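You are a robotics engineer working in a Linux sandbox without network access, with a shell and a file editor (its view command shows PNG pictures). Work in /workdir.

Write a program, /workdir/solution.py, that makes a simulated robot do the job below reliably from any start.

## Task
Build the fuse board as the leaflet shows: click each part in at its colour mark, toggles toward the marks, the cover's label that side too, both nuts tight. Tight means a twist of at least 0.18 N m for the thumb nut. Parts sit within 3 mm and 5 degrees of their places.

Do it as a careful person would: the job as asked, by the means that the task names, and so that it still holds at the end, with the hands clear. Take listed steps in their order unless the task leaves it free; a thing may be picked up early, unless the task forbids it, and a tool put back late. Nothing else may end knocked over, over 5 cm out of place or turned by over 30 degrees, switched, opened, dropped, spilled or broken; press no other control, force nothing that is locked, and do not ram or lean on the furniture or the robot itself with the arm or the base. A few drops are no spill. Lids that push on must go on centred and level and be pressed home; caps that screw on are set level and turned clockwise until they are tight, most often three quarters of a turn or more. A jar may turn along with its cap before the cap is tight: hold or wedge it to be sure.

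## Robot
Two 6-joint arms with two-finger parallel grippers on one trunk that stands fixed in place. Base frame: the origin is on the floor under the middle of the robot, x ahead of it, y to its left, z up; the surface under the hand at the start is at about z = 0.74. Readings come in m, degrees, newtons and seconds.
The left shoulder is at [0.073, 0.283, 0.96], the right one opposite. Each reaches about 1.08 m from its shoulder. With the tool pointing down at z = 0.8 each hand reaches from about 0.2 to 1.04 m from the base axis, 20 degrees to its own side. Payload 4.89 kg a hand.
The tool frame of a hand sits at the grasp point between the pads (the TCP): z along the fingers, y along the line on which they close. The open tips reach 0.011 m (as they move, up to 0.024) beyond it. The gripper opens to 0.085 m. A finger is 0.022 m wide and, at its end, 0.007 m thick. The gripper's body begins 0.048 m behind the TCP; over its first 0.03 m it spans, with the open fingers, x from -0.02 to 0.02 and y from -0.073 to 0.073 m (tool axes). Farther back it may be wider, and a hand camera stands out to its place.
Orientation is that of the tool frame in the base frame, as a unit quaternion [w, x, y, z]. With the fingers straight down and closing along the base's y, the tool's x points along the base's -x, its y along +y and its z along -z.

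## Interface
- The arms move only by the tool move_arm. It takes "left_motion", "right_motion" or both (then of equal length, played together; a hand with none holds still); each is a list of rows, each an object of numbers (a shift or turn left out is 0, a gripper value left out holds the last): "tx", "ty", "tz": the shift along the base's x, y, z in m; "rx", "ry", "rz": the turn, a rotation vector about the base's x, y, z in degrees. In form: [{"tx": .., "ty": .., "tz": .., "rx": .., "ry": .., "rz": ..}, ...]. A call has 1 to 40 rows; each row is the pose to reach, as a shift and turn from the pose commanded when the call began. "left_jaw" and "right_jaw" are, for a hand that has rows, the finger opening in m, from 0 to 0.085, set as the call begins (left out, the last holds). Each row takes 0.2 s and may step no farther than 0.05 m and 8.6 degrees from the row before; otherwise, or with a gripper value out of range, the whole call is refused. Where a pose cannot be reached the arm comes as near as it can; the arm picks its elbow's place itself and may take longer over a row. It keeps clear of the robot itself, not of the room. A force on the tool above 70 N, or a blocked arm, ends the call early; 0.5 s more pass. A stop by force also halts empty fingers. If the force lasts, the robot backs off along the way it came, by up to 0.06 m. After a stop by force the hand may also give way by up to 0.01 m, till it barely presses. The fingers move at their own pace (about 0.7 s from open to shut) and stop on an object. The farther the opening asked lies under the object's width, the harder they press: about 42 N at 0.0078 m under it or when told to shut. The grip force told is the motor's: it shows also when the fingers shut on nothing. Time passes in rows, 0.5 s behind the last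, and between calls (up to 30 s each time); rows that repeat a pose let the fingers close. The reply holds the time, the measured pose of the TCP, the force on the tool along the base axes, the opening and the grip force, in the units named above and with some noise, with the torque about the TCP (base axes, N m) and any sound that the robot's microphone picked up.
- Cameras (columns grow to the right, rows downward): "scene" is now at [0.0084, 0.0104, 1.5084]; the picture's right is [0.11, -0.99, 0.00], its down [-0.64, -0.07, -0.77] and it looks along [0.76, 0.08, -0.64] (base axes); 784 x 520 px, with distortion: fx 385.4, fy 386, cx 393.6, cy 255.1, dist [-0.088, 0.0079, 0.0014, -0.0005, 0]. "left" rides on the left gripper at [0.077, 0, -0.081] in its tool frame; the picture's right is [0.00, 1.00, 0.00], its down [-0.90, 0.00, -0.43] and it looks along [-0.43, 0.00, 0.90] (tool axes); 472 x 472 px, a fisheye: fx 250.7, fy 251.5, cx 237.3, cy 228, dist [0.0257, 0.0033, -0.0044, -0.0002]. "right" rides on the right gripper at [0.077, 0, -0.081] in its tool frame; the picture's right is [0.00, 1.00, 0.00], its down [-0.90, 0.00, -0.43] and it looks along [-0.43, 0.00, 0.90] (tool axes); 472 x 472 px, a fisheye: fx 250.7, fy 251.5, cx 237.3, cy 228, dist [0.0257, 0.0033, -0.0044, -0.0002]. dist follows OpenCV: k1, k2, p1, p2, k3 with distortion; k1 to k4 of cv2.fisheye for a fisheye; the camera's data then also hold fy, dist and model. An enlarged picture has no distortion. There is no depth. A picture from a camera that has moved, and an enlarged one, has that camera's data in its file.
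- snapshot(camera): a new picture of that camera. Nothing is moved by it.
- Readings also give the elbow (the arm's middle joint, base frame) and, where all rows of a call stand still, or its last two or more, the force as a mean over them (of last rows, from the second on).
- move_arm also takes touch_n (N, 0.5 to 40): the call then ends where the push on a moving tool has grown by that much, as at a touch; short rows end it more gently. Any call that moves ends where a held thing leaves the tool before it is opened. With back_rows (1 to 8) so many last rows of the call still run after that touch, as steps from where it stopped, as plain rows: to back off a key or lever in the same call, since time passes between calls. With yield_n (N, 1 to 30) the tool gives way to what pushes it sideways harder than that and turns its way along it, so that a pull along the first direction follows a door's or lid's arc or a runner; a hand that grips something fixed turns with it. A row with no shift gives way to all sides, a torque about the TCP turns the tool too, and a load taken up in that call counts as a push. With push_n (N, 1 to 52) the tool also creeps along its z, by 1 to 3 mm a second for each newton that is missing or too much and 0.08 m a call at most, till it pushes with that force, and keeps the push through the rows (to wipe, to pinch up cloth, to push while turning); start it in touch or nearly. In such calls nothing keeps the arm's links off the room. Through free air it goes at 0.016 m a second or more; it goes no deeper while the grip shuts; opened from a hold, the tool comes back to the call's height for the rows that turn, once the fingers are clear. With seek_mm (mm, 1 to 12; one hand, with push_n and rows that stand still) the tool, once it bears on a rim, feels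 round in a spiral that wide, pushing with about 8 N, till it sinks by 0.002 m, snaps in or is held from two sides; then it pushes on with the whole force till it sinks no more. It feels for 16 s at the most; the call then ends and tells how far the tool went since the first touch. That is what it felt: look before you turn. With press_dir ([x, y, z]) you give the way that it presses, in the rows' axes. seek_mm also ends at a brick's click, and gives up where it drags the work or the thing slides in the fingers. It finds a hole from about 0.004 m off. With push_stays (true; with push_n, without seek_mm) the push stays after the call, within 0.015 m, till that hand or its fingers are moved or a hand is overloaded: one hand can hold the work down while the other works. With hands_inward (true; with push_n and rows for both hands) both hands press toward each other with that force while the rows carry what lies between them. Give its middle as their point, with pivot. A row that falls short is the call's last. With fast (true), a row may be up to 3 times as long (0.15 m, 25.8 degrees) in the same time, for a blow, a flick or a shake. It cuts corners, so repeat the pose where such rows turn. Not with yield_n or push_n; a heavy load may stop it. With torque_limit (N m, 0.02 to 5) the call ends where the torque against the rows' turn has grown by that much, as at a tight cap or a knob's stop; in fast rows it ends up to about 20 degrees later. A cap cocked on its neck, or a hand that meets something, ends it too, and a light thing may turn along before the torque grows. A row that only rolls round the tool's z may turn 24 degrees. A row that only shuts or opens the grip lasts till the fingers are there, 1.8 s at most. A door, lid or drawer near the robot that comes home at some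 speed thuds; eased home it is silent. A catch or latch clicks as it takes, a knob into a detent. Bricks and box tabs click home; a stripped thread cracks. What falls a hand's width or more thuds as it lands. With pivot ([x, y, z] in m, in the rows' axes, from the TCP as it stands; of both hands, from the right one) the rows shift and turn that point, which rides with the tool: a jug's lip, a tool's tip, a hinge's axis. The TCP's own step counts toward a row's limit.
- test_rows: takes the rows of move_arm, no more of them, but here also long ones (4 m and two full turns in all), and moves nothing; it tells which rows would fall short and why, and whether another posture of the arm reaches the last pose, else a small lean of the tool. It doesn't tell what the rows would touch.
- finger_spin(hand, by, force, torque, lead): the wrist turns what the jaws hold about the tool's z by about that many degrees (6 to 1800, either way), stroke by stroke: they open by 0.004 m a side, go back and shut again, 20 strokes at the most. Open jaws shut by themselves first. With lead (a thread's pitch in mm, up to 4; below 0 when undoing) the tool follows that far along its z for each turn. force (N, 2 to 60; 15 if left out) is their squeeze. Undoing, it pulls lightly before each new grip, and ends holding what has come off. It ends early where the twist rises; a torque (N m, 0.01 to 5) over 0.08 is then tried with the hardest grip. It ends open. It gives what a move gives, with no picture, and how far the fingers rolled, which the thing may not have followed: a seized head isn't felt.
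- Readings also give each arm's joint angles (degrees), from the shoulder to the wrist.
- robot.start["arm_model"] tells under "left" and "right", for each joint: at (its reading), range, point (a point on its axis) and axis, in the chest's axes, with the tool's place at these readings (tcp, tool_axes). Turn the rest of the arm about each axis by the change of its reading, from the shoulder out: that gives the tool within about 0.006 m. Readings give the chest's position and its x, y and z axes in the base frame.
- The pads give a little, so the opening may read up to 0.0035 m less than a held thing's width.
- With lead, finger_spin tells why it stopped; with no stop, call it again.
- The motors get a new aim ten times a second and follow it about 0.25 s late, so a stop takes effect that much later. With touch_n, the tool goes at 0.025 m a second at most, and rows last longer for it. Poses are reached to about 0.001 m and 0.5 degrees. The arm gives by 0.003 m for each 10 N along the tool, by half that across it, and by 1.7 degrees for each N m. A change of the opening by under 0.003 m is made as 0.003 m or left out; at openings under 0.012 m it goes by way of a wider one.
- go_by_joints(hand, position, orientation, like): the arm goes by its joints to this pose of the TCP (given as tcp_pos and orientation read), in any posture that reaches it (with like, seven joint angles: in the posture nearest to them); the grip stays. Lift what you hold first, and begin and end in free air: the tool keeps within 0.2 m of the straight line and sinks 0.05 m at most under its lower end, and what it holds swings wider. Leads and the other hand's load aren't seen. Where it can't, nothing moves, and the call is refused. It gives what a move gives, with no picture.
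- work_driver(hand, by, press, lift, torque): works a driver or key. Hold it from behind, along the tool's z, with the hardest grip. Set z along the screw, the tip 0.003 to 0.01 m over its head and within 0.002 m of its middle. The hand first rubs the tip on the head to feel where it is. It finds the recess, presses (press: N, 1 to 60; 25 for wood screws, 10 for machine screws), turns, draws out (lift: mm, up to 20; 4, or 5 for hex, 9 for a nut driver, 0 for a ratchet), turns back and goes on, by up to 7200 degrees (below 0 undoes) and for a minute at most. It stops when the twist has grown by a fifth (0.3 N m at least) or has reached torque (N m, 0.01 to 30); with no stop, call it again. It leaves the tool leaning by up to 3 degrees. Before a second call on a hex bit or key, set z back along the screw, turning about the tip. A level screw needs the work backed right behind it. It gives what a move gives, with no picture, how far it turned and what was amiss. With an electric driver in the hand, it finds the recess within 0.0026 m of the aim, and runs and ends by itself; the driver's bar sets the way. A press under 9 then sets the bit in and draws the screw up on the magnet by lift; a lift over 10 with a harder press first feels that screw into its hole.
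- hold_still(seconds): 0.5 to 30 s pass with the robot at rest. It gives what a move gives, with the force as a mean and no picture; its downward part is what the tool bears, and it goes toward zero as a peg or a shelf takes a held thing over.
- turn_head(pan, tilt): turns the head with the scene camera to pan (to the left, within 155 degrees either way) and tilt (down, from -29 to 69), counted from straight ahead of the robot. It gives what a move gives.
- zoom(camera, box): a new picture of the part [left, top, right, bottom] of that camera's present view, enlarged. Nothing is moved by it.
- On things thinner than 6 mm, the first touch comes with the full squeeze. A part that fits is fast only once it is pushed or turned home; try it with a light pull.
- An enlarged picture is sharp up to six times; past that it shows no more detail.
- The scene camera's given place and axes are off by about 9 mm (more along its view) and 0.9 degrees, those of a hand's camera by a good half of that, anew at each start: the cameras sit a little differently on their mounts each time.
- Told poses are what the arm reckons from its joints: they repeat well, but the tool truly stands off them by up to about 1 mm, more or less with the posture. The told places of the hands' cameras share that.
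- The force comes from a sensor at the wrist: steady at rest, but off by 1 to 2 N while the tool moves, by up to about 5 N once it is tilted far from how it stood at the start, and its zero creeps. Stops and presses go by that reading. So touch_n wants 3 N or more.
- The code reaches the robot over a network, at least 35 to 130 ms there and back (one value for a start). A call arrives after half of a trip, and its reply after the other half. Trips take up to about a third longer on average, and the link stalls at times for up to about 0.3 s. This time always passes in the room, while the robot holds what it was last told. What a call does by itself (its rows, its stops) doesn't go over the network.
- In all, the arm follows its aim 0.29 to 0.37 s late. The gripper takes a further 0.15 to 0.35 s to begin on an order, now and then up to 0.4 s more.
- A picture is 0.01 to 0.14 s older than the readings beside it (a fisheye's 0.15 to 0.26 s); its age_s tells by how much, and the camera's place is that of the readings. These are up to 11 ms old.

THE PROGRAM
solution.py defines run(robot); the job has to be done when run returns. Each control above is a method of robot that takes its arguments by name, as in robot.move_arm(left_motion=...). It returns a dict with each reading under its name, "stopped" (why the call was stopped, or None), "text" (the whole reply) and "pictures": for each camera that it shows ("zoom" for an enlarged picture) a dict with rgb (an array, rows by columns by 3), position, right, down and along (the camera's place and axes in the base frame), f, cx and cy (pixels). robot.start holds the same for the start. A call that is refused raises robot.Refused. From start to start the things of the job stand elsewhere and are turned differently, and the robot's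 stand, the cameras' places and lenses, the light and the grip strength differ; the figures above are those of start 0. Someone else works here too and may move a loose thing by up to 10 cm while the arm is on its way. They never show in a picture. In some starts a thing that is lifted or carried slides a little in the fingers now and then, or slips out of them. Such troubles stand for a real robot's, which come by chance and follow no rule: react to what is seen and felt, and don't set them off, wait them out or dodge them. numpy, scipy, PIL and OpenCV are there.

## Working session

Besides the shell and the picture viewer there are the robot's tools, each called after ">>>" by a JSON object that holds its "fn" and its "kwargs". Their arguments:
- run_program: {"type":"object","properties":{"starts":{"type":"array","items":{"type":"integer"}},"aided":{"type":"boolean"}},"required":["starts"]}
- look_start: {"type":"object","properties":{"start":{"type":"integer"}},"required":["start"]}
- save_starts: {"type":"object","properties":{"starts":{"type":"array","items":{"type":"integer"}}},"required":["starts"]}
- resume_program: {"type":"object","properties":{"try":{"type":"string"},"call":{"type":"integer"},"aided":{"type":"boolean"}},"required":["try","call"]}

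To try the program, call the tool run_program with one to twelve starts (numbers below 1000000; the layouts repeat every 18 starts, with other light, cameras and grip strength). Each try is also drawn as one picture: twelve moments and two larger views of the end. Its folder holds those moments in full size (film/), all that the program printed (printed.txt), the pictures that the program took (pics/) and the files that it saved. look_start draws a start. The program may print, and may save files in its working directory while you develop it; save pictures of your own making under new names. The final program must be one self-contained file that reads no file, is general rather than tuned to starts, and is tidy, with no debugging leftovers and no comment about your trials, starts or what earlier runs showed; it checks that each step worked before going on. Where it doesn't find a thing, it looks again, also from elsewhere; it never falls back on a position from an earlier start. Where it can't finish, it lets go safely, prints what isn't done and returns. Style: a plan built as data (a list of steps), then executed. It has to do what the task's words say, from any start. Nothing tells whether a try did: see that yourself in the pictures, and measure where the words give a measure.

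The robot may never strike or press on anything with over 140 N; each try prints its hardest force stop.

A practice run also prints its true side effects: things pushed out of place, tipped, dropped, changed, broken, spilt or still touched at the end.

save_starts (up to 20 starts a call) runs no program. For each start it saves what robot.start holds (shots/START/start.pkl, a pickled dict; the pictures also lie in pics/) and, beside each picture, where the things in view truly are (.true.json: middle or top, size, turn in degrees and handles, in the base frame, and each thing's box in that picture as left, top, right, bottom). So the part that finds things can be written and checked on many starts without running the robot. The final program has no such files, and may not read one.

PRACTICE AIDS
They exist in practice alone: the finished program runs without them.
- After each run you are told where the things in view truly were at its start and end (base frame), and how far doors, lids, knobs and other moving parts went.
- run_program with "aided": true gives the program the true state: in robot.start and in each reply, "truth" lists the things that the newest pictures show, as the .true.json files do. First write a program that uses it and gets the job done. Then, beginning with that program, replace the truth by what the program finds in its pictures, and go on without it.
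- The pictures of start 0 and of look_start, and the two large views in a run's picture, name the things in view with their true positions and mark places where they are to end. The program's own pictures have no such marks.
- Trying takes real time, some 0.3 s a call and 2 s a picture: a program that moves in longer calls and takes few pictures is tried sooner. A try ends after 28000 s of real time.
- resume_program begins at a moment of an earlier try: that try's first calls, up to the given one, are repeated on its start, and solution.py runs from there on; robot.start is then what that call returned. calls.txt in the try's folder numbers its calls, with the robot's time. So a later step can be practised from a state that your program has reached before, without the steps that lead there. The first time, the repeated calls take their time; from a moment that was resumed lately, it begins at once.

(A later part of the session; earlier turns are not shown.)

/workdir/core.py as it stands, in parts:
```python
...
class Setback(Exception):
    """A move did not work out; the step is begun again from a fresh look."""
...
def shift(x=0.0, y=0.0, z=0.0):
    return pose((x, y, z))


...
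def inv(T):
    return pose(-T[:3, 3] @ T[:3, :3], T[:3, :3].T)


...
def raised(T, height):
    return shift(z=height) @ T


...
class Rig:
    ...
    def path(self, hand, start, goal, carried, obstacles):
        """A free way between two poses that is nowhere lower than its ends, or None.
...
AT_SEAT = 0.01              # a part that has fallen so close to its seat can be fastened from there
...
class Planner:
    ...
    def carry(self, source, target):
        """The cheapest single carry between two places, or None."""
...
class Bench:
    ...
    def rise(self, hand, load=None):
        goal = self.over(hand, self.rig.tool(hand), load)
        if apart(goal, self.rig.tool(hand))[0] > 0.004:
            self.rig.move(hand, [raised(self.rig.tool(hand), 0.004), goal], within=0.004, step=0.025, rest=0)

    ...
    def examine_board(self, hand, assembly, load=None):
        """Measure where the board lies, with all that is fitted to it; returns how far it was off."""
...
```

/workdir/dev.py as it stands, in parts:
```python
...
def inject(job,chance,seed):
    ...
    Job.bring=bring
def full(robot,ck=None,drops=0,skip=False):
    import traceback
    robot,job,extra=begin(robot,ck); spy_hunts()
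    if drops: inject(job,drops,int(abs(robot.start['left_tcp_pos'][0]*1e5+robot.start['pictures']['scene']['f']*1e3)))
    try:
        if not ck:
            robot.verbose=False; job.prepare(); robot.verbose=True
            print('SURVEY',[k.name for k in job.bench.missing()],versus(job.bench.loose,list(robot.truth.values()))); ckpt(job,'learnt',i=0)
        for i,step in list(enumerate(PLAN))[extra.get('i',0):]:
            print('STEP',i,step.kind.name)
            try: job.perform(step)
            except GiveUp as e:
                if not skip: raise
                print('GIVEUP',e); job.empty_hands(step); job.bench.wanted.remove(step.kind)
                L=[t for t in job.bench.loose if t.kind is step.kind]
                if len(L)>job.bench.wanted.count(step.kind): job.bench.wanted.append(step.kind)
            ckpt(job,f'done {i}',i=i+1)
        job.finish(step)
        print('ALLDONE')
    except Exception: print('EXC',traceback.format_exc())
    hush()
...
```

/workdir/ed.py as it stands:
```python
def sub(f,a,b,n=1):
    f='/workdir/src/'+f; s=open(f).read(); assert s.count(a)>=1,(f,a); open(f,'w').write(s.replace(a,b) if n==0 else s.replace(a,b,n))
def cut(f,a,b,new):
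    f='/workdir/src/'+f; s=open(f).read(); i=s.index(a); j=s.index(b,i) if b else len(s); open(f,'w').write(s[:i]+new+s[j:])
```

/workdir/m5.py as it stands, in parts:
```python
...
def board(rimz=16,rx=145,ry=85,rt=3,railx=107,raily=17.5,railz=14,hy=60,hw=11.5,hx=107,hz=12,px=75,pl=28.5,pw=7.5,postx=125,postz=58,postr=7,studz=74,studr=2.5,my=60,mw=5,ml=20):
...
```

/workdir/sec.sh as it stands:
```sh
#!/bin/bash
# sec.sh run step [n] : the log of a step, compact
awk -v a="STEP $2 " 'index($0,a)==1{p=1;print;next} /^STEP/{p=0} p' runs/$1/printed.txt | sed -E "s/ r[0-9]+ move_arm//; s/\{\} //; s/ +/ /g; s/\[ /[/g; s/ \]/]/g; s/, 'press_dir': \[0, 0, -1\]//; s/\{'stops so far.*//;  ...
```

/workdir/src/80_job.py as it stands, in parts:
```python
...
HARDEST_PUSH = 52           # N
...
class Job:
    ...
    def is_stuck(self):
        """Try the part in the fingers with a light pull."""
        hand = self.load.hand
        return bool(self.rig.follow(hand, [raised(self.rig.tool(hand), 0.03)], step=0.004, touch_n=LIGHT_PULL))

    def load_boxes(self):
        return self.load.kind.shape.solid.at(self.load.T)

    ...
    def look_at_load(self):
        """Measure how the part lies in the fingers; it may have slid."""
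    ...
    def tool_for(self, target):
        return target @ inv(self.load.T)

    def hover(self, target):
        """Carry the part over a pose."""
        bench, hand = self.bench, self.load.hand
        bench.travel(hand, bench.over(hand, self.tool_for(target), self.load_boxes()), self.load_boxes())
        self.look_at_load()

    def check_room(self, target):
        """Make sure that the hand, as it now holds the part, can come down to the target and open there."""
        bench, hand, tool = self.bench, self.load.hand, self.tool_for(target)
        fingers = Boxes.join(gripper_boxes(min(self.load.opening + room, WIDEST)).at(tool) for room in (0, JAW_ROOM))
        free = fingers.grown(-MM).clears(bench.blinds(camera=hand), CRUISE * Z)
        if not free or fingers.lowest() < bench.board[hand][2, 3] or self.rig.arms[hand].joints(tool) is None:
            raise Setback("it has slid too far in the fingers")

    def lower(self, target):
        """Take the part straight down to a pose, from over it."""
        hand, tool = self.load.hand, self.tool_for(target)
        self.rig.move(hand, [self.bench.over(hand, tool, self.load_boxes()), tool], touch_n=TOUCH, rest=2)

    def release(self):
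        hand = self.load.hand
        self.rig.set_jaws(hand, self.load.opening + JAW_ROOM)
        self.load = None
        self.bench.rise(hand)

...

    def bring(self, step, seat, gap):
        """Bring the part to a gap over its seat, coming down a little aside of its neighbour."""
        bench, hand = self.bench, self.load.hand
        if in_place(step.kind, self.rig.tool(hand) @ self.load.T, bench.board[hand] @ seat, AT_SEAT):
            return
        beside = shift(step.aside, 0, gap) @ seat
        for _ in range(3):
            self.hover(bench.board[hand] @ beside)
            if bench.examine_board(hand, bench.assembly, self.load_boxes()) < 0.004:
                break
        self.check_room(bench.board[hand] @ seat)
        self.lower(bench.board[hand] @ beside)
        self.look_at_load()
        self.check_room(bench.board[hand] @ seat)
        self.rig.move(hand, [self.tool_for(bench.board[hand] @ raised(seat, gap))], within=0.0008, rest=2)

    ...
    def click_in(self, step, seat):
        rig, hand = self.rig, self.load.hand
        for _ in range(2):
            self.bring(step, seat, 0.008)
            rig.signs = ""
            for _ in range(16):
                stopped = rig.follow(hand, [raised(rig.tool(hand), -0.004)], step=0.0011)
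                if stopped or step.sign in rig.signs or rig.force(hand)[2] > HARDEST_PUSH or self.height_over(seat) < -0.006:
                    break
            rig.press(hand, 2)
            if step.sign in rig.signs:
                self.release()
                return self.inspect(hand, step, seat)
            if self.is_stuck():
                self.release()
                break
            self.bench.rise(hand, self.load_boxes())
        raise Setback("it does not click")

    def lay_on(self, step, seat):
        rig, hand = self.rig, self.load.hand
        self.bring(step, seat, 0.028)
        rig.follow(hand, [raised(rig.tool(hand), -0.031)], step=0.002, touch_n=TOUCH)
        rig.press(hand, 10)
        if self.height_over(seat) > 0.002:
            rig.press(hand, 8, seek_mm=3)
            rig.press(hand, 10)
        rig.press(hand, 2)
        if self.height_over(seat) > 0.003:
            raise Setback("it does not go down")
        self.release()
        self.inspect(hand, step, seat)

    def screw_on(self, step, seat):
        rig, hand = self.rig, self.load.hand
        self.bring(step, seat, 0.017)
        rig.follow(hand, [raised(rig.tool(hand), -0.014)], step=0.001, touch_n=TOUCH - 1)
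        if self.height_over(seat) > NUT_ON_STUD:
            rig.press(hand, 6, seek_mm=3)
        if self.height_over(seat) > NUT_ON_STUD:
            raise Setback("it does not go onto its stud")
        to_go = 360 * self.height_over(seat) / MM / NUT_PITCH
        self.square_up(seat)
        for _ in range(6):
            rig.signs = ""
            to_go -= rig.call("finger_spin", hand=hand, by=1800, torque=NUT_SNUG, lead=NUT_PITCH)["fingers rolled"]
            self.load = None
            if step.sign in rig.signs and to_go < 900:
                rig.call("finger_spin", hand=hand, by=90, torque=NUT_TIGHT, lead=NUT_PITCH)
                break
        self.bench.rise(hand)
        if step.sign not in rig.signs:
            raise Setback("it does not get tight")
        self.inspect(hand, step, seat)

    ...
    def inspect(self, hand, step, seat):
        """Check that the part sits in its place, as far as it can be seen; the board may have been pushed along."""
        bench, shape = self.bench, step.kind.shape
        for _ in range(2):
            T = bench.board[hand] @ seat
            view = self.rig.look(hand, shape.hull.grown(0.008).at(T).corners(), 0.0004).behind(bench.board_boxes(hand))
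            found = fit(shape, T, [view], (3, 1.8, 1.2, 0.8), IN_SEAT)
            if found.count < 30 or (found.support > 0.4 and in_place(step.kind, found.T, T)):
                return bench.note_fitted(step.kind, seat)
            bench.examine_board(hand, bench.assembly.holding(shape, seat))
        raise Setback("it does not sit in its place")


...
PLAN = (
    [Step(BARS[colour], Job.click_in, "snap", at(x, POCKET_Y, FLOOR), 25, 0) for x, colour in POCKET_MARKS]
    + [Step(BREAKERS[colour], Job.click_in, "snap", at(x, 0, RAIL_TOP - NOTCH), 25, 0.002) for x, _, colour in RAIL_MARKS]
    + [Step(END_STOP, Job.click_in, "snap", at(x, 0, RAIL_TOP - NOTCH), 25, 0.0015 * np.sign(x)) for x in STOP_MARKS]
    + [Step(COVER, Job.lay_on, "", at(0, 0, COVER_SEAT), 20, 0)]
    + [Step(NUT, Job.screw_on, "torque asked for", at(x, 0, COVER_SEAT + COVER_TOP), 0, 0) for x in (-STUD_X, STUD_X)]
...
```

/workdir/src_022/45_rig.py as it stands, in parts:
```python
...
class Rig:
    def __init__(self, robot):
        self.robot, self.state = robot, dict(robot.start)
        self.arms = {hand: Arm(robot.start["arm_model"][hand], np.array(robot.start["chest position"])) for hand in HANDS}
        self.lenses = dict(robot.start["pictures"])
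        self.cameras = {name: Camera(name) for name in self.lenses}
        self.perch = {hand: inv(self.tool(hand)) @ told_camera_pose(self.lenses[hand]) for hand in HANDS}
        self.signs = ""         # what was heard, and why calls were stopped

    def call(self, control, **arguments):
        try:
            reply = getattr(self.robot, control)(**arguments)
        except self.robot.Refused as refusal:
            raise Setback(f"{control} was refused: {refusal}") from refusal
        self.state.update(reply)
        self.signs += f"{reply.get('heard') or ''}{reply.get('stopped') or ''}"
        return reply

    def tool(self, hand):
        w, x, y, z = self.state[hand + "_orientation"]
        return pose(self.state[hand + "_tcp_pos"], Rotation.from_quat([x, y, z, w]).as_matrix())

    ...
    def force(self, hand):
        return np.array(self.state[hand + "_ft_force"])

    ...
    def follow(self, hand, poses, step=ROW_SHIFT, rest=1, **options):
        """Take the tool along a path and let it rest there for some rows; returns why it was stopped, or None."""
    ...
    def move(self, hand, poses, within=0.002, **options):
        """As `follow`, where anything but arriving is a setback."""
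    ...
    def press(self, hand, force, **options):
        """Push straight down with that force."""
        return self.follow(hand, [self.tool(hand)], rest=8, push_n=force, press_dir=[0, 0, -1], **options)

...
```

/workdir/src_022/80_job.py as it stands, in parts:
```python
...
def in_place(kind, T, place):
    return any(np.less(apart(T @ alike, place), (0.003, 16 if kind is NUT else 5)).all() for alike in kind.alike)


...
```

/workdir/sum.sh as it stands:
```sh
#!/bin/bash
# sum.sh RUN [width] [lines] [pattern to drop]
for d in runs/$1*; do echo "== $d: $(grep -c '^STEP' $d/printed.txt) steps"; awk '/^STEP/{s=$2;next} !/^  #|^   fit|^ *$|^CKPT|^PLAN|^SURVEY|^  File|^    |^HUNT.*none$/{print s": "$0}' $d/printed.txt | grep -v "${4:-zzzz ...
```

```bash
cd /workdir && python3 - <<'E'
from ed import *
sub('45_rig.py','''        self.signs = ""         # what was heard, and why calls were stopped
''','''        self.signs = ""         # what was heard, and why calls were stopped, since a part last popped out
''')
sub('45_rig.py','''        self.signs += f"{reply.get('heard') or ''}{reply.get('stopped') or ''}"
''','''        self.signs = f"{self.signs} {reply.get('heard') or ''} {reply.get('stopped') or ''}".rpartition("pop")[2]
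''')
cut('80_job.py','''    def bring(self, step, seat, gap):''','''    def lay_on(self, step, seat):''','''    def at_seat(self, seat):
        hand, kind, held, _ = self.load
        return in_place(kind, self.rig.tool(hand) @ held, self.bench.board[hand] @ seat, AT_SEAT)

    def bring(self, step, seat, gap):
        """Bring the part to a gap over its seat, coming down a little aside of its neighbour."""
        if self.at_seat(seat):
            return
        bench, hand = self.bench, self.load.hand
        beside = shift(step.aside, 0, gap) @ seat
        for _ in range(3):
            self.hover(bench.board[hand] @ beside)
            if bench.examine_board(hand, bench.assembly, self.load_boxes()) < 0.004:
                break
        self.check_room(bench.board[hand] @ seat)
        self.lower(bench.board[hand] @ beside)
        self.look_at_load()
        self.check_room(bench.board[hand] @ seat)
        self.rig.move(hand, [self.tool_for(bench.board[hand] @ raised(seat, gap))], within=0.0008, rest=2)

    def height_over(self, seat):
        hand = self.load.hand
        return (inv(self.bench.board[hand] @ seat) @ self.rig.tool(hand) @ self.load.T)[2, 3]

    def click_in(self, step, seat):
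        rig, hand = self.rig, self.load.hand
        for _ in range(2):
            stuck = self.at_seat(seat)
            self.bring(step, seat, 0.008)
            rig.signs = ""
            for _ in range(16):
                stopped = rig.follow(hand, [raised(rig.tool(hand), -0.004)], step=0.0011)
                if stopped or step.sign in rig.signs or rig.force(hand)[2] > HARDEST_PUSH or self.height_over(seat) < -0.006:
                    break
            if stuck and rig.force(hand)[2] > HARDEST_PUSH:
                rig.signs += step.sign      # it held against a pull and goes no deeper: it was home already
            rig.press(hand, 2)
            if step.sign in rig.signs or self.is_stuck():
                self.release()
                return self.inspect(hand, step, seat)
            self.bench.rise(hand, self.load_boxes())
        raise Setback("it does not click")

''')
sub('80_job.py','''        if step.sign not in rig.signs:
            raise Setback("it does not get tight")
        self.inspect''','''        self.inspect''')
sub('80_job.py','''        """Check that the part sits in its place, as far as it can be seen; the board may have been pushed along."""
        bench, shape = self.bench, step.kind.shape
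''','''        """Check that the part is fast and, as far as can be seen, in its place; the board may have been pushed along."""
        bench, shape = self.bench, step.kind.shape
        if step.sign not in self.rig.signs:
            raise Setback("there is no sign that it is fast")
''')
E
python3 build.py; sed -n '/def take/,/def load_boxes/p' src/80_job.py; cat sol_batch.py; cat build.py
```

```text
    def take(self, step):
        """Pick up a part for the step, as the next carry says."""
        rig, bench = self.rig, self.bench
        for _ in range(4):
            thing, carry = self.choose(step)
            self.carry, hand, expected = carry, carry.hand, thing.T
            bench.travel(hand, bench.approach(hand, carry.source @ carry.grip), **{hand + "_jaw": float(carry.opening)})
            bench.examine(hand, thing)
            distance, angle = min((apart(expected, thing.T @ alike) for alike in step.kind.alike), key=lambda d: d[1])
            if distance < 0.004 and (angle < 4 or step.kind is NUT):
                break
        else:
            raise Setback("it looks different each time")
        source = min((thing.T @ alike for alike in step.kind.alike), key=lambda T: apart(T, carry.source)[1])
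        tool = source @ carry.grip
        rig.move(hand, [bench.approach(hand, tool), shift(*0.03 * way_out(tool)) @ tool], within=0.001, touch_n=TOUCH)
        if rig.follow(hand, [tool], touch_n=TOUCH):
            rig.follow(hand, [shift(*MM * way_out(tool)) @ rig.tool(hand)])
        if apart(rig.tool(hand), tool)[0] > 0.005:
            raise Setback("the fingers do not get down to it")
        rig.set_jaws(hand, carry.width - 0.012)
        if not -0.0045 < rig.opening(hand) - carry.width < 0.002:
            rig.set_jaws(hand, carry.opening)
            raise Setback("the fingers did not close on it")
        bench.loose.remove(thing)
        offset = (inv(rig.tool(hand)) @ tool)[:3, 3] * (1, 0, 1)
        self.load = Load(hand, step.kind, shift(*offset) @ inv(carry.grip), rig.opening(hand))
        if not (thing.askew and self.is_stuck()):
            bench.rise(hand, self.load_boxes())
        elif not carry.final:
            self.release()
            raise Setback("it does not come free")

    def is_stuck(self):
        """Try the part in the fingers with a light pull."""
        hand = self.load.hand
        return bool(self.rig.follow(hand, [raised(self.rig.tool(hand), 0.03)], step=0.004, touch_n=LIGHT_PULL))

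    def load_boxes(self):
import sys; sys.path.insert(0,'/workdir')
import dev, core
core.ATTEMPTS=5
def run(robot): dev.full(robot,drops=.45,skip=True)
import glob,sys
src=''.join(open(f).read() for f in sorted(glob.glob('/workdir/src/[0-9]*.py')))
open('/workdir/core.py','w').write(src)
if len(sys.argv)>1:
    open('/workdir/solution.py','w').write(src+''.join('\n\n'+open(f).read() for f in sys.argv[1:] if f!='-'))
```

```bash
cd /workdir && python3 - <<'E'
from ed import *
sub('80_job.py','elif not carry.final:','elif not (carry.final and self.at_seat(step.seat)):')
E
python3 build.py && cat >> dev.py <<'E'
def inject_seat(job,seed):
    """let go just over the seat, or forget the sign"""
    ob,oi=Job.bring,Job.inspect; done=set(); idx={id(s):i for i,s in enumerate(PLAN)}
    def mode(step):
        i=idx[id(step)]
        if i>=13: return 1+(i+seed)%2
        return (i+seed)%4
    def bring(s,step,seat,gap):
        ob(s,step,seat,gap)
        if mode(step)==1 and id(step) not in done:
            done.add(id(step)); s.release(); s.carry=None
            raise Setback('INJECTED let go over seat')
    def inspect(s,hand,step,seat):
        if mode(step)==2 and id(step) not in done:
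            done.add(id(step)); s.rig.signs=''; print('INJECTED no sign')
        return oi(s,hand,step,seat)
    Job.bring,Job.inspect=bring,inspect
E
python3 - <<'E'
s=open('/workdir/dev.py').read()
s=s.replace("def full(robot,ck=None,drops=0,skip=False):","def full(robot,ck=None,drops=0,skip=False,seat=None):").replace("    if drops: inject(","    if seat is not None: inject_seat(job,seat)\n    if drops: inject(")
open('/workdir/dev.py','w').write(s)
E
cat > solution.py <<'E'
import sys; sys.path.insert(0,'/workdir')
import dev, core
core.ATTEMPTS=5
def run(robot):
    seed=int(abs(robot.start['left_tcp_pos'][0]*1e5+robot.start['pictures']['scene']['f']*1e3))
    print('SEED',seed%4)
    dev.full(robot,seat=seed%4,skip=True)
E
cp solution.py sol_seat.py; python3 -c "import dev"
```

```text
(no output)
```

>>> {"fn": "run_program", "kwargs": {"starts": [59,68,75,82], "aided": true}}

```text
start 59: the program ran to its end; ended at 2615 s after 1570 calls; force stops 0; side effects: none; picture: runs/023_start59/film.png
truly, at the start (base frame, m): fuse board cover middle [0.842, 0.263, 0.769], turned -94.0 degrees; main switch middle [0.923, -0.083, 0.758], turned -173.0 degrees; trip switch middle [0.938, -0.521, 0.758], turned -9.0 degrees; yellow breaker middle [0.727, -0.501, 0.749], turned -103.0 degrees; black breaker middle [0.647, -0.251, 0.749], turned -178.0 degrees; black breaker middle [0.927, -0.188, 0.749], turned -44.0 degrees; yellow breaker middle [0.717, -0.365, 0.749], turned -62.0 degrees; green breaker middle [0.855, -0.379, 0.749], turned 126.0 degrees; green breaker middle [0.609, -0.394, 0.749], turned -123.0 degrees; end stop middle [0.827, -0.281, 0.745], turned 53.0 degrees; thumb nut middle [0.687, 0.236, 0.748], turned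 -112.0 degrees; end stop middle [0.942, -0.287, 0.745], turned -70.0 degrees; thumb nut middle [0.638, 0.061, 0.748], turned 56.0 degrees; neutral bar middle [0.614, -0.146, 0.747], turned 162.0 degrees; neutral bar middle [0.531, 0.071, 0.747], turned -139.0 degrees; earth bar middle [0.601, -0.035, 0.747], turned 57.0 degrees
truly, at the end (base frame, m): fuse board cover middle [0.768, -0.05, 0.784], turned -90.0 degrees; main switch middle [0.769, 0.022, 0.784], turned -90.0 degrees; trip switch middle [0.769, -0.015, 0.784], turned -90.0 degrees; yellow breaker middle [0.769, -0.042, 0.784], turned -90.0 degrees; black breaker middle [0.768, -0.06, 0.784], turned -90.0 degrees; black breaker middle [0.768, -0.078, 0.784], turned -90.0 degrees; yellow breaker middle [0.768, -0.096, 0.784], turned -90.0 degrees; green breaker middle [0.768, -0.114, 0.784], turned -90.0 degrees; green breaker middle [0.768, -0.132, 0.784], turned -90.0 degrees; end stop middle [0.769, 0.045, 0.765], turned -90.0 degrees; thumb nut middle [0.768, -0.178, 0.806], turned 73.0 degrees; end stop middle [0.768, -0.146, 0.765], turned 90.0 degrees; thumb nut middle [0.769, 0.076, 0.806], turned -98.0 degrees; neutral bar middle [0.832, 0.025, 0.758], turned -90.0 degrees; neutral bar middle [0.832, -0.051, 0.758], turned -90.0 degrees; earth bar middle [0.831, -0.127, 0.758], turned 90.0 degrees

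start 68: the program ran to its end; ended at 3282 s after 1927 calls; force stops 2, the hardest at 105 N; side effects: none; picture: runs/023_start68/film.png
truly, at the start (base frame, m): fuse board cover middle [0.745, 0.466, 0.769], turned 25.0 degrees; main switch middle [0.738, -0.186, 0.758], turned 2.0 degrees; trip switch middle [0.732, -0.422, 0.758], turned 92.0 degrees; yellow breaker middle [0.852, -0.068, 0.749], turned -14.0 degrees; black breaker middle [0.625, -0.173, 0.749], turned 111.0 degrees; black breaker middle [0.845, -0.284, 0.749], turned 38.0 degrees; yellow breaker middle [0.682, -0.328, 0.749], turned -88.0 degrees; green breaker middle [0.939, -0.389, 0.749], turned 96.0 degrees; green breaker middle [0.563, -0.361, 0.749], turned 103.0 degrees; end stop middle [0.828, -0.173, 0.745], turned 173.0 degrees; thumb nut middle [0.653, 0.277, 0.748], turned -178.0 degrees; end stop middle [0.62, -0.254, 0.745], turned 94.0 degrees; thumb nut middle [0.524, 0.156, 0.748], turned 16.0 degrees; neutral bar middle [0.529, -0.041, 0.747], turned -64.0 degrees; neutral bar middle [0.589, -0.052, 0.747], turned 93.0 degrees; earth bar middle [0.526, 0.335, 0.747], turned 87.0 degrees
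truly, at the end (base frame, m): fuse board cover middle [0.719, 0.051, 0.784], turned -90.0 degrees; main switch middle [0.719, 0.124, 0.784], turned -91.0 degrees; trip switch middle [0.719, 0.088, 0.784], turned -90.0 degrees; yellow breaker middle [0.718, 0.007, 0.784], turned -91.0 degrees; black breaker middle [0.719, 0.025, 0.784], turned -91.0 degrees; black breaker middle [0.719, 0.043, 0.784], turned -91.0 degrees; yellow breaker middle [0.719, 0.061, 0.784], turned -91.0 degrees; green breaker middle [0.718, -0.011, 0.784], turned -91.0 degrees; green breaker middle [0.718, -0.029, 0.784], turned -91.0 degrees; end stop middle [0.717, -0.044, 0.765], turned 90.0 degrees; thumb nut middle [0.72, 0.179, 0.806], turned 17.0 degrees; end stop middle [0.72, 0.147, 0.765], turned -91.0 degrees; thumb nut middle [0.717, -0.075, 0.806], turned -169.0 degrees; neutral bar middle [0.782, 0.051, 0.758], turned -91.0 degrees; neutral bar middle [0.782, 0.127, 0.758], turned 89.0 degrees; earth bar middle [0.781, -0.025, 0.758], turned 89.0 degrees

start 75: the program ran to its end; ended at 2896 s after 1655 calls; force stops 0; side effects: none; picture: runs/023_start75/film.png
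truly, at the start (base frame, m): fuse board cover middle [0.845, 0.427, 0.769], turned 165.0 degrees; main switch middle [0.93, 0.058, 0.758], turned 52.0 degrees; trip switch middle [0.693, -0.262, 0.758], turned 178.0 degrees; yellow breaker middle [0.794, -0.396, 0.749], turned 83.0 degrees; black breaker middle [0.923, -0.035, 0.749], turned -46.0 degrees; black breaker middle [0.747, -0.163, 0.775], turned -4.0 degrees; yellow breaker middle [0.837, -0.17, 0.749], turned -41.0 degrees; green breaker middle [0.599, -0.277, 0.749], turned 114.0 degrees; green breaker middle [0.625, -0.403, 0.749], turned -61.0 degrees; end stop middle [0.91, -0.328, 0.745], turned 73.0 degrees; thumb nut middle [0.636, 0.296, 0.748], turned 10.0 degrees; end stop middle [0.918, -0.213, 0.745], turned -137.0 degrees; thumb nut middle [0.621, 0.207, 0.748], turned -125.0 degrees; neutral bar middle [0.772, 0.262, 0.747], turned 133.0 degrees; neutral bar middle [0.684, -0.166, 0.747], turned 123.0 degrees; earth bar middle [0.568, 0.351, 0.747], turned 55.0 degrees
truly, at the end (base frame, m): fuse board cover middle [0.772, 0.051, 0.784], turned -90.0 degrees; main switch middle [0.772, 0.122, 0.784], turned -90.0 degrees; trip switch middle [0.771, 0.086, 0.784], turned -90.0 degrees; yellow breaker middle [0.771, 0.005, 0.784], turned -90.0 degrees; black breaker middle [0.771, 0.023, 0.784], turned -90.0 degrees; black breaker middle [0.772, 0.041, 0.784], turned -90.0 degrees; yellow breaker middle [0.772, 0.059, 0.784], turned -90.0 degrees; green breaker middle [0.771, -0.031, 0.784], turned -90.0 degrees; green breaker middle [0.771, -0.013, 0.784], turned -90.0 degrees; end stop middle [0.771, -0.045, 0.765], turned -90.0 degrees; thumb nut middle [0.771, -0.077, 0.806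], turned -140.0 degrees; end stop middle [0.772, 0.145, 0.765], turned -91.0 degrees; thumb nut middle [0.772, 0.177, 0.806], turned 102.0 degrees; neutral bar middle [0.834, 0.05, 0.758], turned -90.0 degrees; neutral bar middle [0.835, 0.126, 0.758], turned -91.0 degrees; earth bar middle [0.834, -0.026, 0.758], turned 90.0 degrees

start 82: the program ran to its end; ended at 3182 s after 1866 calls; force stops 0; side effects: none; picture: runs/023_start82/film.png
truly, at the start (base frame, m): fuse board cover middle [0.631, 0.269, 0.769], turned -104.0 degrees; main switch middle [0.719, -0.313, 0.758], turned 157.0 degrees; trip switch middle [0.597, -0.475, 0.758], turned 132.0 degrees; yellow breaker middle [0.666, -0.505, 0.749], turned -170.0 degrees; black breaker middle [0.743, -0.604, 0.749], turned 77.0 degrees; black breaker middle [0.809, -0.499, 0.749], turned 14.0 degrees; yellow breaker middle [0.577, -0.299, 0.775], turned 106.0 degrees; green breaker middle [0.473, -0.558, 0.749], turned -107.0 degrees; green breaker middle [0.482, -0.408, 0.749], turned -145.0 degrees; end stop middle [0.458, -0.1, 0.745], turned 73.0 degrees; thumb nut middle [0.471, 0.114, 0.748], turned 180.0 degrees; end stop middle [0.405, -0.423, 0.745], turned 164.0 degrees; thumb nut middle [0.45, -0.031, 0.748], turned -1.0 degrees; neutral bar middle [0.487, -0.25, 0.747], turned 108.0 degrees; neutral bar middle [0.483, 0.048, 0.747], turned 31.0 degrees; earth bar middle [0.417, -0.263, 0.747], turned 176.0 degrees
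truly, at the end (base frame, m): fuse board cover middle [0.62, -0.1, 0.784], turned -89.0 degrees; main switch middle [0.618, -0.028, 0.784], turned -89.0 degrees; trip switch middle [0.619, -0.064, 0.784], turned -89.0 degrees; yellow breaker middle [0.62, -0.146, 0.784], turned -89.0 degrees; black breaker middle [0.619, -0.11, 0.784], turned -89.0 degrees; black breaker middle [0.62, -0.128, 0.784], turned -89.0 degrees; yellow breaker middle [0.619, -0.092, 0.784], turned -89.0 degrees; green breaker middle [0.62, -0.164, 0.784], turned -89.0 degrees; green breaker middle [0.621, -0.182, 0.784], turned -89.0 degrees; end stop middle [0.618, -0.005, 0.765], turned 91.0 degrees; thumb nut middle [0.621, -0.228, 0.806], turned 2.0 degrees; end stop middle [0.621, -0.196, 0.765], turned -89.0 degrees; thumb nut middle [0.618, 0.026, 0.806], turned 82.0 degrees; neutral bar middle [0.682, -0.1, 0.758], turned 91.0 degrees; neutral bar middle [0.681, -0.024, 0.757], turned -89.0 degrees; earth bar middle [0.683, -0.176, 0.758], turned 91.0 degrees
```

```bash
cd /workdir && cp sol_022.py solution.py && ./sum.sh 023 90 30; grep -c "" runs/023*/printed.txt; grep -h "pop" runs/023*/printed.txt | cut -c1-200
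```

```text
== runs/023_start59: 16 steps
: SEED 0 | sv 79-115
0: it has slid too far in the fingers | sv 170-206 | the fingers did not close on it | sv 221-257
1: INJECTED let go over seat | HUNT #367 neutral bar g0.78 [0 0 0][0 0 1][-0. -0. 1.] | sv 316-367 askew [neutral bar]
2: INJECTED no sign | there is no sign that it is fast | HUNT #480 earth bar g0.81 [0 0 0][0 0 1][ 0. -0. 1.] | sv 429-480 askew [earth bar]
5: INJECTED let go over seat | HUNT #673 yellow breaker g0.83 [-1 0 0][0 0 1][-0.01 0. 1. ] | sv 622-673 askew [yellow breaker]
6: INJECTED no sign | there is no sign that it is fast | HUNT #857 black breaker g0.76 [-1 0 0][0 0 1][0. 0. 1.] | sv 755-857 askew [black breaker]
9: INJECTED let go over seat | HUNT #1036 green breaker g0.83 [ 0 0 -1][0 0 1][-0.01 0. 1. ] | sv 985-1036 askew [green breaker]
10: INJECTED no sign | there is no sign that it is fast | HUNT #1154 green breaker g0.81 [ 0 -1 0][0 0 1][-0.01 0.01 1. ] | sv 1103-1154 askew [green breaker]
11: it does not click | sv 1253-1289
13: INJECTED no sign
14: INJECTED let go over seat | HUNT #1461 thumb nut g0.87 [ 0 1 -1][0 0 1][ 0. -0. 1.] | sv 1409-1461 askew [thumb nut]
15: INJECTED no sign | there is no sign that it is fast | HUNT #1556 thumb nut g0.87 [-1 -1 0][0 0 1][0.02 0. 1. ] | sv 1505-1556 askew [thumb nut] | ALLDONE
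== runs/023_start68: 16 steps
: SEED 2 | sv 79-115
0: INJECTED no sign | there is no sign that it is fast | HUNT #219 neutral bar g0.74 [-1 -1 -1][0 0 1][0. 0.03 1. ] | sv 159-219 askew [neutral bar]
3: INJECTED let go over seat | HUNT #411 main switch g0.87 [-1 0 0][0 0 1][-0.33 0. 0.94] | sv 358-411 askew [main switch]
4: INJECTED no sign | there is no sign that it is fast | HUNT #545 trip switch g0.79 [-1 -1 0][0 0 1][ 0. -0. 1.] | sv 492-545 askew [trip switch]
7: INJECTED let go over seat | HUNT #755 black breaker g0.82 [-1 -1 0][0 0 1][0. 0. 1.] | sv 677-755 askew [black breaker]
8: INJECTED no sign | there is no sign that it is fast | HUNT #933 yellow breaker g0.83 [-1 -1 -1][0 0 1][ 0. -0. 1.] | sv 841-933 askew [yellow breaker]
11: INJECTED let go over seat | HUNT #1127 end stop g0.97 [-1 -1 0][1 0 1][ 0.77 -0. 0.63] | sv 1066-1127 askew [end stop]
12: INJECTED no sign | there is no sign that it is fast | HUNT #1289 end stop g0.88 [1 0 0][0 0 1][0. 0. 1.] | sv 1205-1289 askew [end stop] | there is no sign that it is fast | HUNT #1392 end stop g0.82 [1 0 0][0 0 1][-0.01 0. 1. ] | sv 1317-1392 askew [end stop] | there is no sign that it is fast | BOARD MOVED [-1.08 -1.45 -0.02 0.45 -0.13 -0.98] | HUNT #1493 end stop g0.84 [1 0 0][0 0 1][-0.01 0.01 1. ] | sv 1418-1493 askew [end stop] | there is no sign that it is fast | HUNT #1595 end stop g0.74 [1 0 1][0 0 1][-0.02 -0.08 1. ] | sv 1520-1595 askew [end stop] | there is no sign that it is fast | GIVEUP the end stop could not be fitted
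13: INJECTED no sign
14: INJECTED let go over seat | HUNT #1734 thumb nut g0.89 [-1 -1 0][0 0 1][0.03 0. 1. ] | sv 1672-1734 askew [thumb nut] | the left hand did not arrive (out of reach) | HUNT #1807 thumb nut g0.91 [-1 -1 0][0 0 1][0.03 0. 1. ] | sv 1754-1807 askew [thumb nut]
15: INJECTED no sign | there is no sign that it is fast | HUNT #1912 thumb nut g0.86 [1 0 1][0 0 1][ 0.01 -0. 1. ] | sv 1861-1912 askew [thumb nut] | ALLDONE
== runs/023_start75: 16 steps
: SEED 0 | sv 79-115
1: INJECTED let go over seat | HUNT #265 neutral bar g0.77 [ 0 1 -1][0 0 1][-0. 0.01 1. ] | sv 212-265 askew [neutral bar]
2: SLIP | sv 307-344 | SLIP | sv 363-400 | SLIP | sv 416-453 | INJECTED no sign | there is no sign that it is fast | HUNT #559 earth bar g0.83 [ 0 0 -1][0 0 1][0.01 0. 1. ] | sv 497-559 askew [earth bar]
5: SLIP | sv 693-730 | INJECTED let go over seat | HUNT #830 yellow breaker g0.83 [ 0 1 -1][0 0 1][-0.02 0.01 1. ] | sv 769-830 askew [yellow breaker]
6: INJECTED no sign | there is no sign that it is fast | HUNT #990 black breaker g0.78 [ 0 1 -1][0 0 1][ 0.01 -0.02 1. ] | sv 887-990 askew [black breaker]
9: INJECTED let go over seat | HUNT #1186 green breaker g0.76 [ 1 -2 1][0 0 1][-0. 0.01 1. ] | sv 1133-1186 askew [green breaker]
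10: INJECTED no sign | there is no sign that it is fast | HUNT #1307 green breaker g0.74 [ 0 -2 1][0 0 1][-0. 0. 1.] | sv 1254-1307 askew [green breaker]
13: INJECTED no sign
14: INJECTED let go over seat | HUNT #1534 thumb nut g0.88 [ 0 1 -1][0 0 1][0.03 0. 1. ] | sv 1472-1534 askew [thumb nut]
15: INJECTED no sign | there is no sign that it is fast | HUNT #1640 thumb nut g0.87 [ 0 -1 1][0 0 1][0.01 0. 1. ] | sv 1579-1640 askew [thumb nut] | ALLDONE
== runs/023_start82: 16 steps
: SEED 2 | sv 79-115
0: INJECTED no sign | there is no sign that it is fast | HUNT #221 neutral bar g0.79 [-1 0 -1][0 0 1][ 0. -0.01 1. ] | sv 170-221 askew [neutral bar]
3: INJECTED let go over seat | HUNT #400 main switch g0.81 [-1 0 0][0 0 1][0.35 0.01 0.94] | sv 347-400 askew [main switch]
4: INJECTED no sign | there is no sign that it is fast | HUNT #535 trip switch g0.79 [-1 0 0][0 0 1][-0. 0.01 1. ] | sv 482-535 askew [trip switch]
7: INJECTED let go over seat | HUNT #756 black breaker g0.83 [-1 -1 -1][0 0 1][-0. 0.01 1. ] | sv 661-756 askew [black breaker]
8: INJECTED no sign | there is no sign that it is fast | HUNT #888 yellow breaker g0.79 [-1 0 0][0 0 1][-0.01 0.01 1. ] | sv 826-888 askew [yellow breaker]
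11: INJECTED let go over seat | HUNT #1105 end stop g0.91 [ 1 1 -1][0 0 1][0.01 0. 1. ] | sv 1019-1105 askew [end stop] | it does not click | sv 1162-1199
12: INJECTED no sign | there is no sign that it is fast | HUNT #1365 end stop g0.77 [0 0 1][ 0 0 -1][-0.02 0.01 -1. ] | sv 1278-1365 askew [end stop] | it does not come free | HUNT #1459 end stop g0.92 [ 0 0 -1][0 0 1][ 0. -0. 1.] | sv 1381-1459 askew [end stop]
13: INJECTED no sign
14: INJECTED let go over seat | HUNT #1664 thumb nut g0.88 [1 1 0][0 0 1][0.02 0. 1. ] | sv 1540-1664 askew [thumb nut] | the right hand did not arrive (out of reach) | HUNT #1748 thumb nut g0.89 [1 1 0][0 0 1][ 0.02 -0. 1. ] | sv 1686-1748 askew [thumb nut]
15: INJECTED no sign | there is no sign that it is fast | HUNT #1852 thumb nut g0.88 [-1 0 0][0 0 1][ 0.02 -0. 1. ] | sv 1801-1852 askew [thumb nut] | ALLDONE
runs/023_start59/printed.txt:896
runs/023_start68/printed.txt:953
runs/023_start75/printed.txt:895
runs/023_start82/printed.txt:950
```

```bash
cd /workdir && ./sec.sh 023_start68 12 | grep -v "^ fit \(examine\|find\|refine\)\|^ survey\|^HUNT" | sed -n 14,200p | awk '/PLAN/{c++} c>=0' | grep -v " n[0-9][0-9] p\[\|n[0-9][0-9] {\(left\|right\)_jaw" | cut -c1-165 | head -110
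```

```text
 #1179 t1856.5 right n3 {touch_n: 5} p[0.568 -0.1691 0.7987] F[-0.1 0.9 0.5] o0.0615 
 #1180 t1858.6 right n2 {touch_n: 5} p[0.5679 -0.1692 0.7682] F[-0.2 1. 0.1] o0.0615 
 #1181 t1859.9 right n1 {right_jaw: 0.038} p[0.5679 -0.1692 0.7684] F[0. 1.4 0.9] o0.0501 
 #1182 t1861.5 right n4 p[0.568 -0.1693 0.8632] F[0.3 0.8 -1.1] o0.0501 
 #1189 t1870.5 right n4 {touch_n: 5} p[0.7221 -0.0563 0.7858] F[0.1 1.1 -0.4] o0.0501 
 #1191 t1871.9 right n3 p[0.722 -0.0551 0.7847] F[-0.2 1. -0.5] o0.0501 
 #1192 t1873.6 right n5 p[0.7221 -0.0552 0.781] F[0.3 1. -0.4] o0.0501 
 #1193 t1875.4 right n5 p[0.7215 -0.0546 0.7786] F[-1. 1.1 2.5] o0.0501 
 #1194 t1877.1 right n5 p[0.7215 -0.0545 0.7783] F[-3.2 0.2 9.7] o0.0501 
 #1195 t1878.8 right n5 p[0.7214 -0.0547 0.7773] F[-7. 1.6 16.1] o0.0501 {heard: snap, stops so far: 1, the hardest at 105 N}
 #1196 t1881.4 right n9 {push_n: 2} p[0.7214 -0.0547 0.7773] F[-2.9 3.3 2.1] o0.0501 
 #1197 t1883.1 right n1 {right_jaw: 0.0611} p[0.7213 -0.0546 0.7773] F[0.6 0.8 -1.] o0.0615 
 #1198 t1884.7 right n4 p[0.7222 -0.0549 0.8539] F[-0.1 1.2 -1.] o0.0615 
INJECTED no sign
end stop: there is no sign that it is fast
PLAN end stop 1.0s left cost1.5 w50 lean 5->5 tcp[10.1 0. 28.] from [0.722 -0.044] to [0.721 -0.044] up[0 0 1] F
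 #1293 t2032.7 left n2 {touch_n: 5} p[0.7202 -0.0547 0.8081] F[0.4 -1.2 0.4] o0.0609 
 #1294 t2034.8 left n2 {touch_n: 5} p[0.7199 -0.0546 0.7773] F[0.9 -1.3 0.1] o0.0609 
 #1295 t2036.4 left n1 {left_jaw: 0.038} p[0.7204 -0.0537 0.7778] F[3.1 -0.6 0.9] o0.0501 
 #1296 t2037.5 left n9 {touch_n: 6} p[0.7196 -0.0534 0.7778] F[-1.6 0. 0.1] o0.0501 TOUCH@3
 #1297 t2039.2 left n5 p[0.7196 -0.0535 0.7778] F[-2.6 3.4 7.7] o0.0501 
 #1298 t2041.0 left n5 p[0.7197 -0.0535 0.7777] F[-4.2 1.6 14.9] o0.0501 
 #1299 t2042.7 left n5 p[0.7197 -0.0536 0.7777] F[-6.1 2.8 22.7] o0.0501 
 #1300 t2044.4 left n5 p[0.7198 -0.0536 0.7777] F[-7.9 4.1 30.8] o0.0501 
 #1301 t2046.2 left n5 p[0.7199 -0.0537 0.7776] F[-9. 4.9 36.4] o0.0501 
 #1302 t2047.9 left n5 p[0.7206 -0.0542 0.7744] F[-9.9 4.7 39.6] o0.0501 
 #1303 t2049.6 left n5 p[0.7203 -0.0548 0.7726] F[-8.5 4.9 42.9] o0.0501 
 #1304 t2051.4 left n5 p[0.7204 -0.0549 0.7722] F[-9. 3.3 48.4] o0.0501 
 #1305 t2053.1 left n5 p[0.7209 -0.055 0.7655] F[-5.7 1.9 42.] o0.0501 
 #1306 t2055.6 left n9 {push_n: 2} p[0.7208 -0.055 0.7656] F[3.4 -3.3 1.4] o0.0501 
 #1307 t2057.1 left n9 {touch_n: 6} p[0.719 -0.0545 0.7657] F[-0.7 -0.5 1.6] o0.0501 TOUCH@4
 #1308 t2058.6 left n1 {left_jaw: 0.0611} p[0.72 -0.0544 0.7657] F[0.1 -1.1 0.] o0.0615 
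 #1309 t2060.1 left n4 p[0.7201 -0.0541 0.855] F[0.7 -1.3 0.1] o0.0615 
end stop: there is no sign that it is fast
PLAN end stop 2.7s right cost3.1 w50 lean 19->20 tcp[14.2 0. 28.1] from [0.72 -0.044] to [0.721 -0.044] up[0 0 1] F
 #1396 t2186.8 right n3 {touch_n: 5} p[0.72 -0.0578 0.8079] F[1.1 1.1 0.] o0.0615 
 #1397 t2188.9 right n2 {touch_n: 5} p[0.7188 -0.0579 0.7781] F[1.1 1. 0.] o0.0615 
 #1398 t2190.4 right n1 {right_jaw: 0.038} p[0.7193 -0.0581 0.7785] F[3.6 0.4 1.1] o0.0501 
 #1399 t2191.6 right n9 {touch_n: 6} p[0.719 -0.0579 0.7784] F[0.2 0.3 -0.3] o0.0501 TOUCH@3
 #1400 t2193.3 right n5 p[0.719 -0.058 0.7784] F[-1.6 0.5 7.8] o0.0501 
 #1401 t2195.1 right n5 p[0.7191 -0.058 0.7784] F[-3.4 -0.2 15.9] o0.0501 
 #1402 t2196.8 right n5 p[0.7192 -0.0581 0.7783] F[-6.3 -1.5 24.6] o0.0501 
 #1403 t2198.5 right n5 p[0.7192 -0.0581 0.7781] F[-8.7 -4.2 32.9] o0.0501 
 #1404 t2200.3 right n5 p[0.7196 -0.0579 0.7772] F[-10.7 -2.4 37.9] o0.0501 
 #1405 t2202.0 right n5 p[0.7197 -0.0576 0.7747] F[-12.3 -3.1 40.8] o0.0501 
 #1406 t2203.8 right n5 p[0.7198 -0.0574 0.7718] F[-10.2 -2.4 41.3] o0.0501 
 #1407 t2205.5 right n5 p[0.7199 -0.0574 0.7714] F[-12.3 -3.2 49.4] o0.0501 
 #1408 t2208.0 right n9 {push_n: 2} p[0.7199 -0.0571 0.7716] F[2.7 0.1 3.] o0.0501 
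 #1409 t2209.4 right n9 {touch_n: 6} p[0.7184 -0.0568 0.7717] F[-0.8 0.3 -0.1] o0.0501 TOUCH@4
 #1410 t2210.9 right n1 {right_jaw: 0.0611} p[0.719 -0.0569 0.7725] F[1.5 0.9 -0.7] o0.0609 
 #1411 t2212.5 right n4 p[0.719 -0.0571 0.8559] F[1.7 0.8 -0.9] o0.0609 
end stop: there is no sign that it is fast
BOARD MOVED [-1.08 -1.45 -0.02 0.45 -0.13 -0.98]
PLAN end stop 3.2s left cost3.2 w50 lean 19->20 tcp[13.9 0. 22.9] from [0.719 -0.044] to [0.718 -0.043] up[0 0 1] F
 #1497 t2336.7 left n3 {touch_n: 5} p[0.7175 -0.0571 0.8033] F[0.4 -2.4 1.2] o0.0615 
 #1498 t2338.8 left n2 {touch_n: 5} p[0.7165 -0.0574 0.7728] F[0.5 -1.9 1.2] o0.0615 
 #1499 t2340.1 left n1 {left_jaw: 0.038} p[0.7176 -0.0574 0.7734] F[3.4 -2.8 1.8] o0.0501 
 #1500 t2341.2 left n9 {touch_n: 6} p[0.7165 -0.0569 0.7735] F[-1.4 -1. 1.] o0.0501 TOUCH@3
 #1501 t2343.0 left n5 p[0.7166 -0.0569 0.7734] F[-2.8 0.2 8.7] o0.0501 
 #1502 t2344.7 left n5 p[0.7166 -0.057 0.7734] F[-4.2 1.4 16.6] o0.0501 
 #1503 t2346.5 left n5 p[0.7167 -0.0571 0.7733] F[-6.2 2.9 24.8] o0.0501 
 #1504 t2348.2 left n5 p[0.7168 -0.0572 0.7732] F[-7.9 3.7 32.5] o0.0501 
 #1505 t2349.9 left n5 p[0.7169 -0.0573 0.7731] F[-9.5 4.4 38.5] o0.0501 
 #1506 t2351.7 left n5 p[0.717 -0.058 0.7704] F[-10.8 5.1 42.9] o0.0501 
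 #1507 t2353.4 left n5 p[0.7171 -0.0581 0.7702] F[-9. 3.5 47.9] o0.0501 
 #1508 t2355.1 left n5 p[0.7174 -0.0584 0.7673] F[-4.2 0. 5.1] o0.0501 stopped in row 5 (left hand): the force on the tool passed its limit at 70 N (the readings are
 #1509 t2357.7 left n9 {push_n: 2} p[0.7173 -0.0585 0.7673] F[-4.3 -0.5 2.4] o0.0501 
 #1510 t2358.9 left n9 {touch_n: 6} p[0.7177 -0.0585 0.7676] F[1.3 -2.8 1.1] o0.0501 TOUCH@3
 #1511 t2360.2 left n1 {left_jaw: 0.0611} p[0.7177 -0.0586 0.7673] F[0.2 -2.1 1.] o0.0609 
 #1512 t2361.7 left n4 p[0.7179 -0.0587 0.8567] F[0.5 -1.4 0.9] o0.0609 
end stop: there is no sign that it is fast
PLAN end stop 3.0s right cost3.4 w50 lean 6->5 tcp[10.2 0. 29.] from [0.721 -0.044] to [0.718 -0.043] up[0 0 1] F
 #1598 t2487.0 right n2 {touch_n: 5} p[0.7155 -0.0533 0.81] F[0.5 0.8 0.4] o0.0609 
 #1599 t2489.2 right n2 {touch_n: 5} p[0.7184 -0.0529 0.7797] F[0.1 0.3 -0.1] o0.0609 
 #1600 t2490.7 right n1 {right_jaw: 0.038} p[0.7173 -0.0528 0.7798] F[-3.8 0.1 0.5] o0.0513 
 #1601 t2491.9 right n9 {touch_n: 6} p[0.7176 -0.0528 0.78] F[-4.1 -0.3 -0.2] o0.0507 TOUCH@3
 #1602 t2493.6 right n5 p[0.7176 -0.0528 0.78] F[-6.5 -1.4 6.5] o0.0507 
 #1603 t2495.3 right n5 p[0.7177 -0.0528 0.7799] F[-8.8 -2.4 14.8] o0.0507 
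 #1604 t2497.1 right n5 p[0.7178 -0.0528 0.7799] F[-10.4 -3.2 22.6] o0.0507 
 #1605 t2498.8 right n5 p[0.718 -0.0531 0.7794] F[-11.6 -3.8 30.3] o0.0507 
 #1606 t2500.6 right n5 p[0.7181 -0.053 0.7785] F[-12.8 -4.2 35.7] o0.0507 
 #1607 t2502.3 right n5 p[0.7183 -0.0526 0.7756] F[-12.6 -1.7 36.9] o0.0507 
 #1608 t2504.0 right n5 p[0.7184 -0.0525 0.774] F[-13.8 -2.8 43.1] o0.0507 
 #1609 t2505.8 right n5 p[0.7187 -0.0523 0.7677] F[-10.7 -1.3 38.4] o0.0513 
 #1610 t2508.4 right n9 {push_n: 2} p[0.7187 -0.0523 0.7678] F[-0.5 3.3 1.9] o0.0513 
 #1611 t2509.8 right n9 {touch_n: 6} p[0.7177 -0.0528 0.7679] F[-3.5 1.5 -0.3] o0.0507 TOUCH@4
 #1612 t2511.1 right n1 {right_jaw: 0.0623} p[0.7186 -0.053 0.7689] F[0.3 0.7 -0.2] o0.0624 
 #1613 t2512.7 right n4 p[0.7187 -0.053 0.856] F[0.7 0.5 -0.6] o0.0624 
end stop: there is no sign that it is fast
GIVEUP the end stop could not be fitted
CKPT 1613 done 12 rss 391
```

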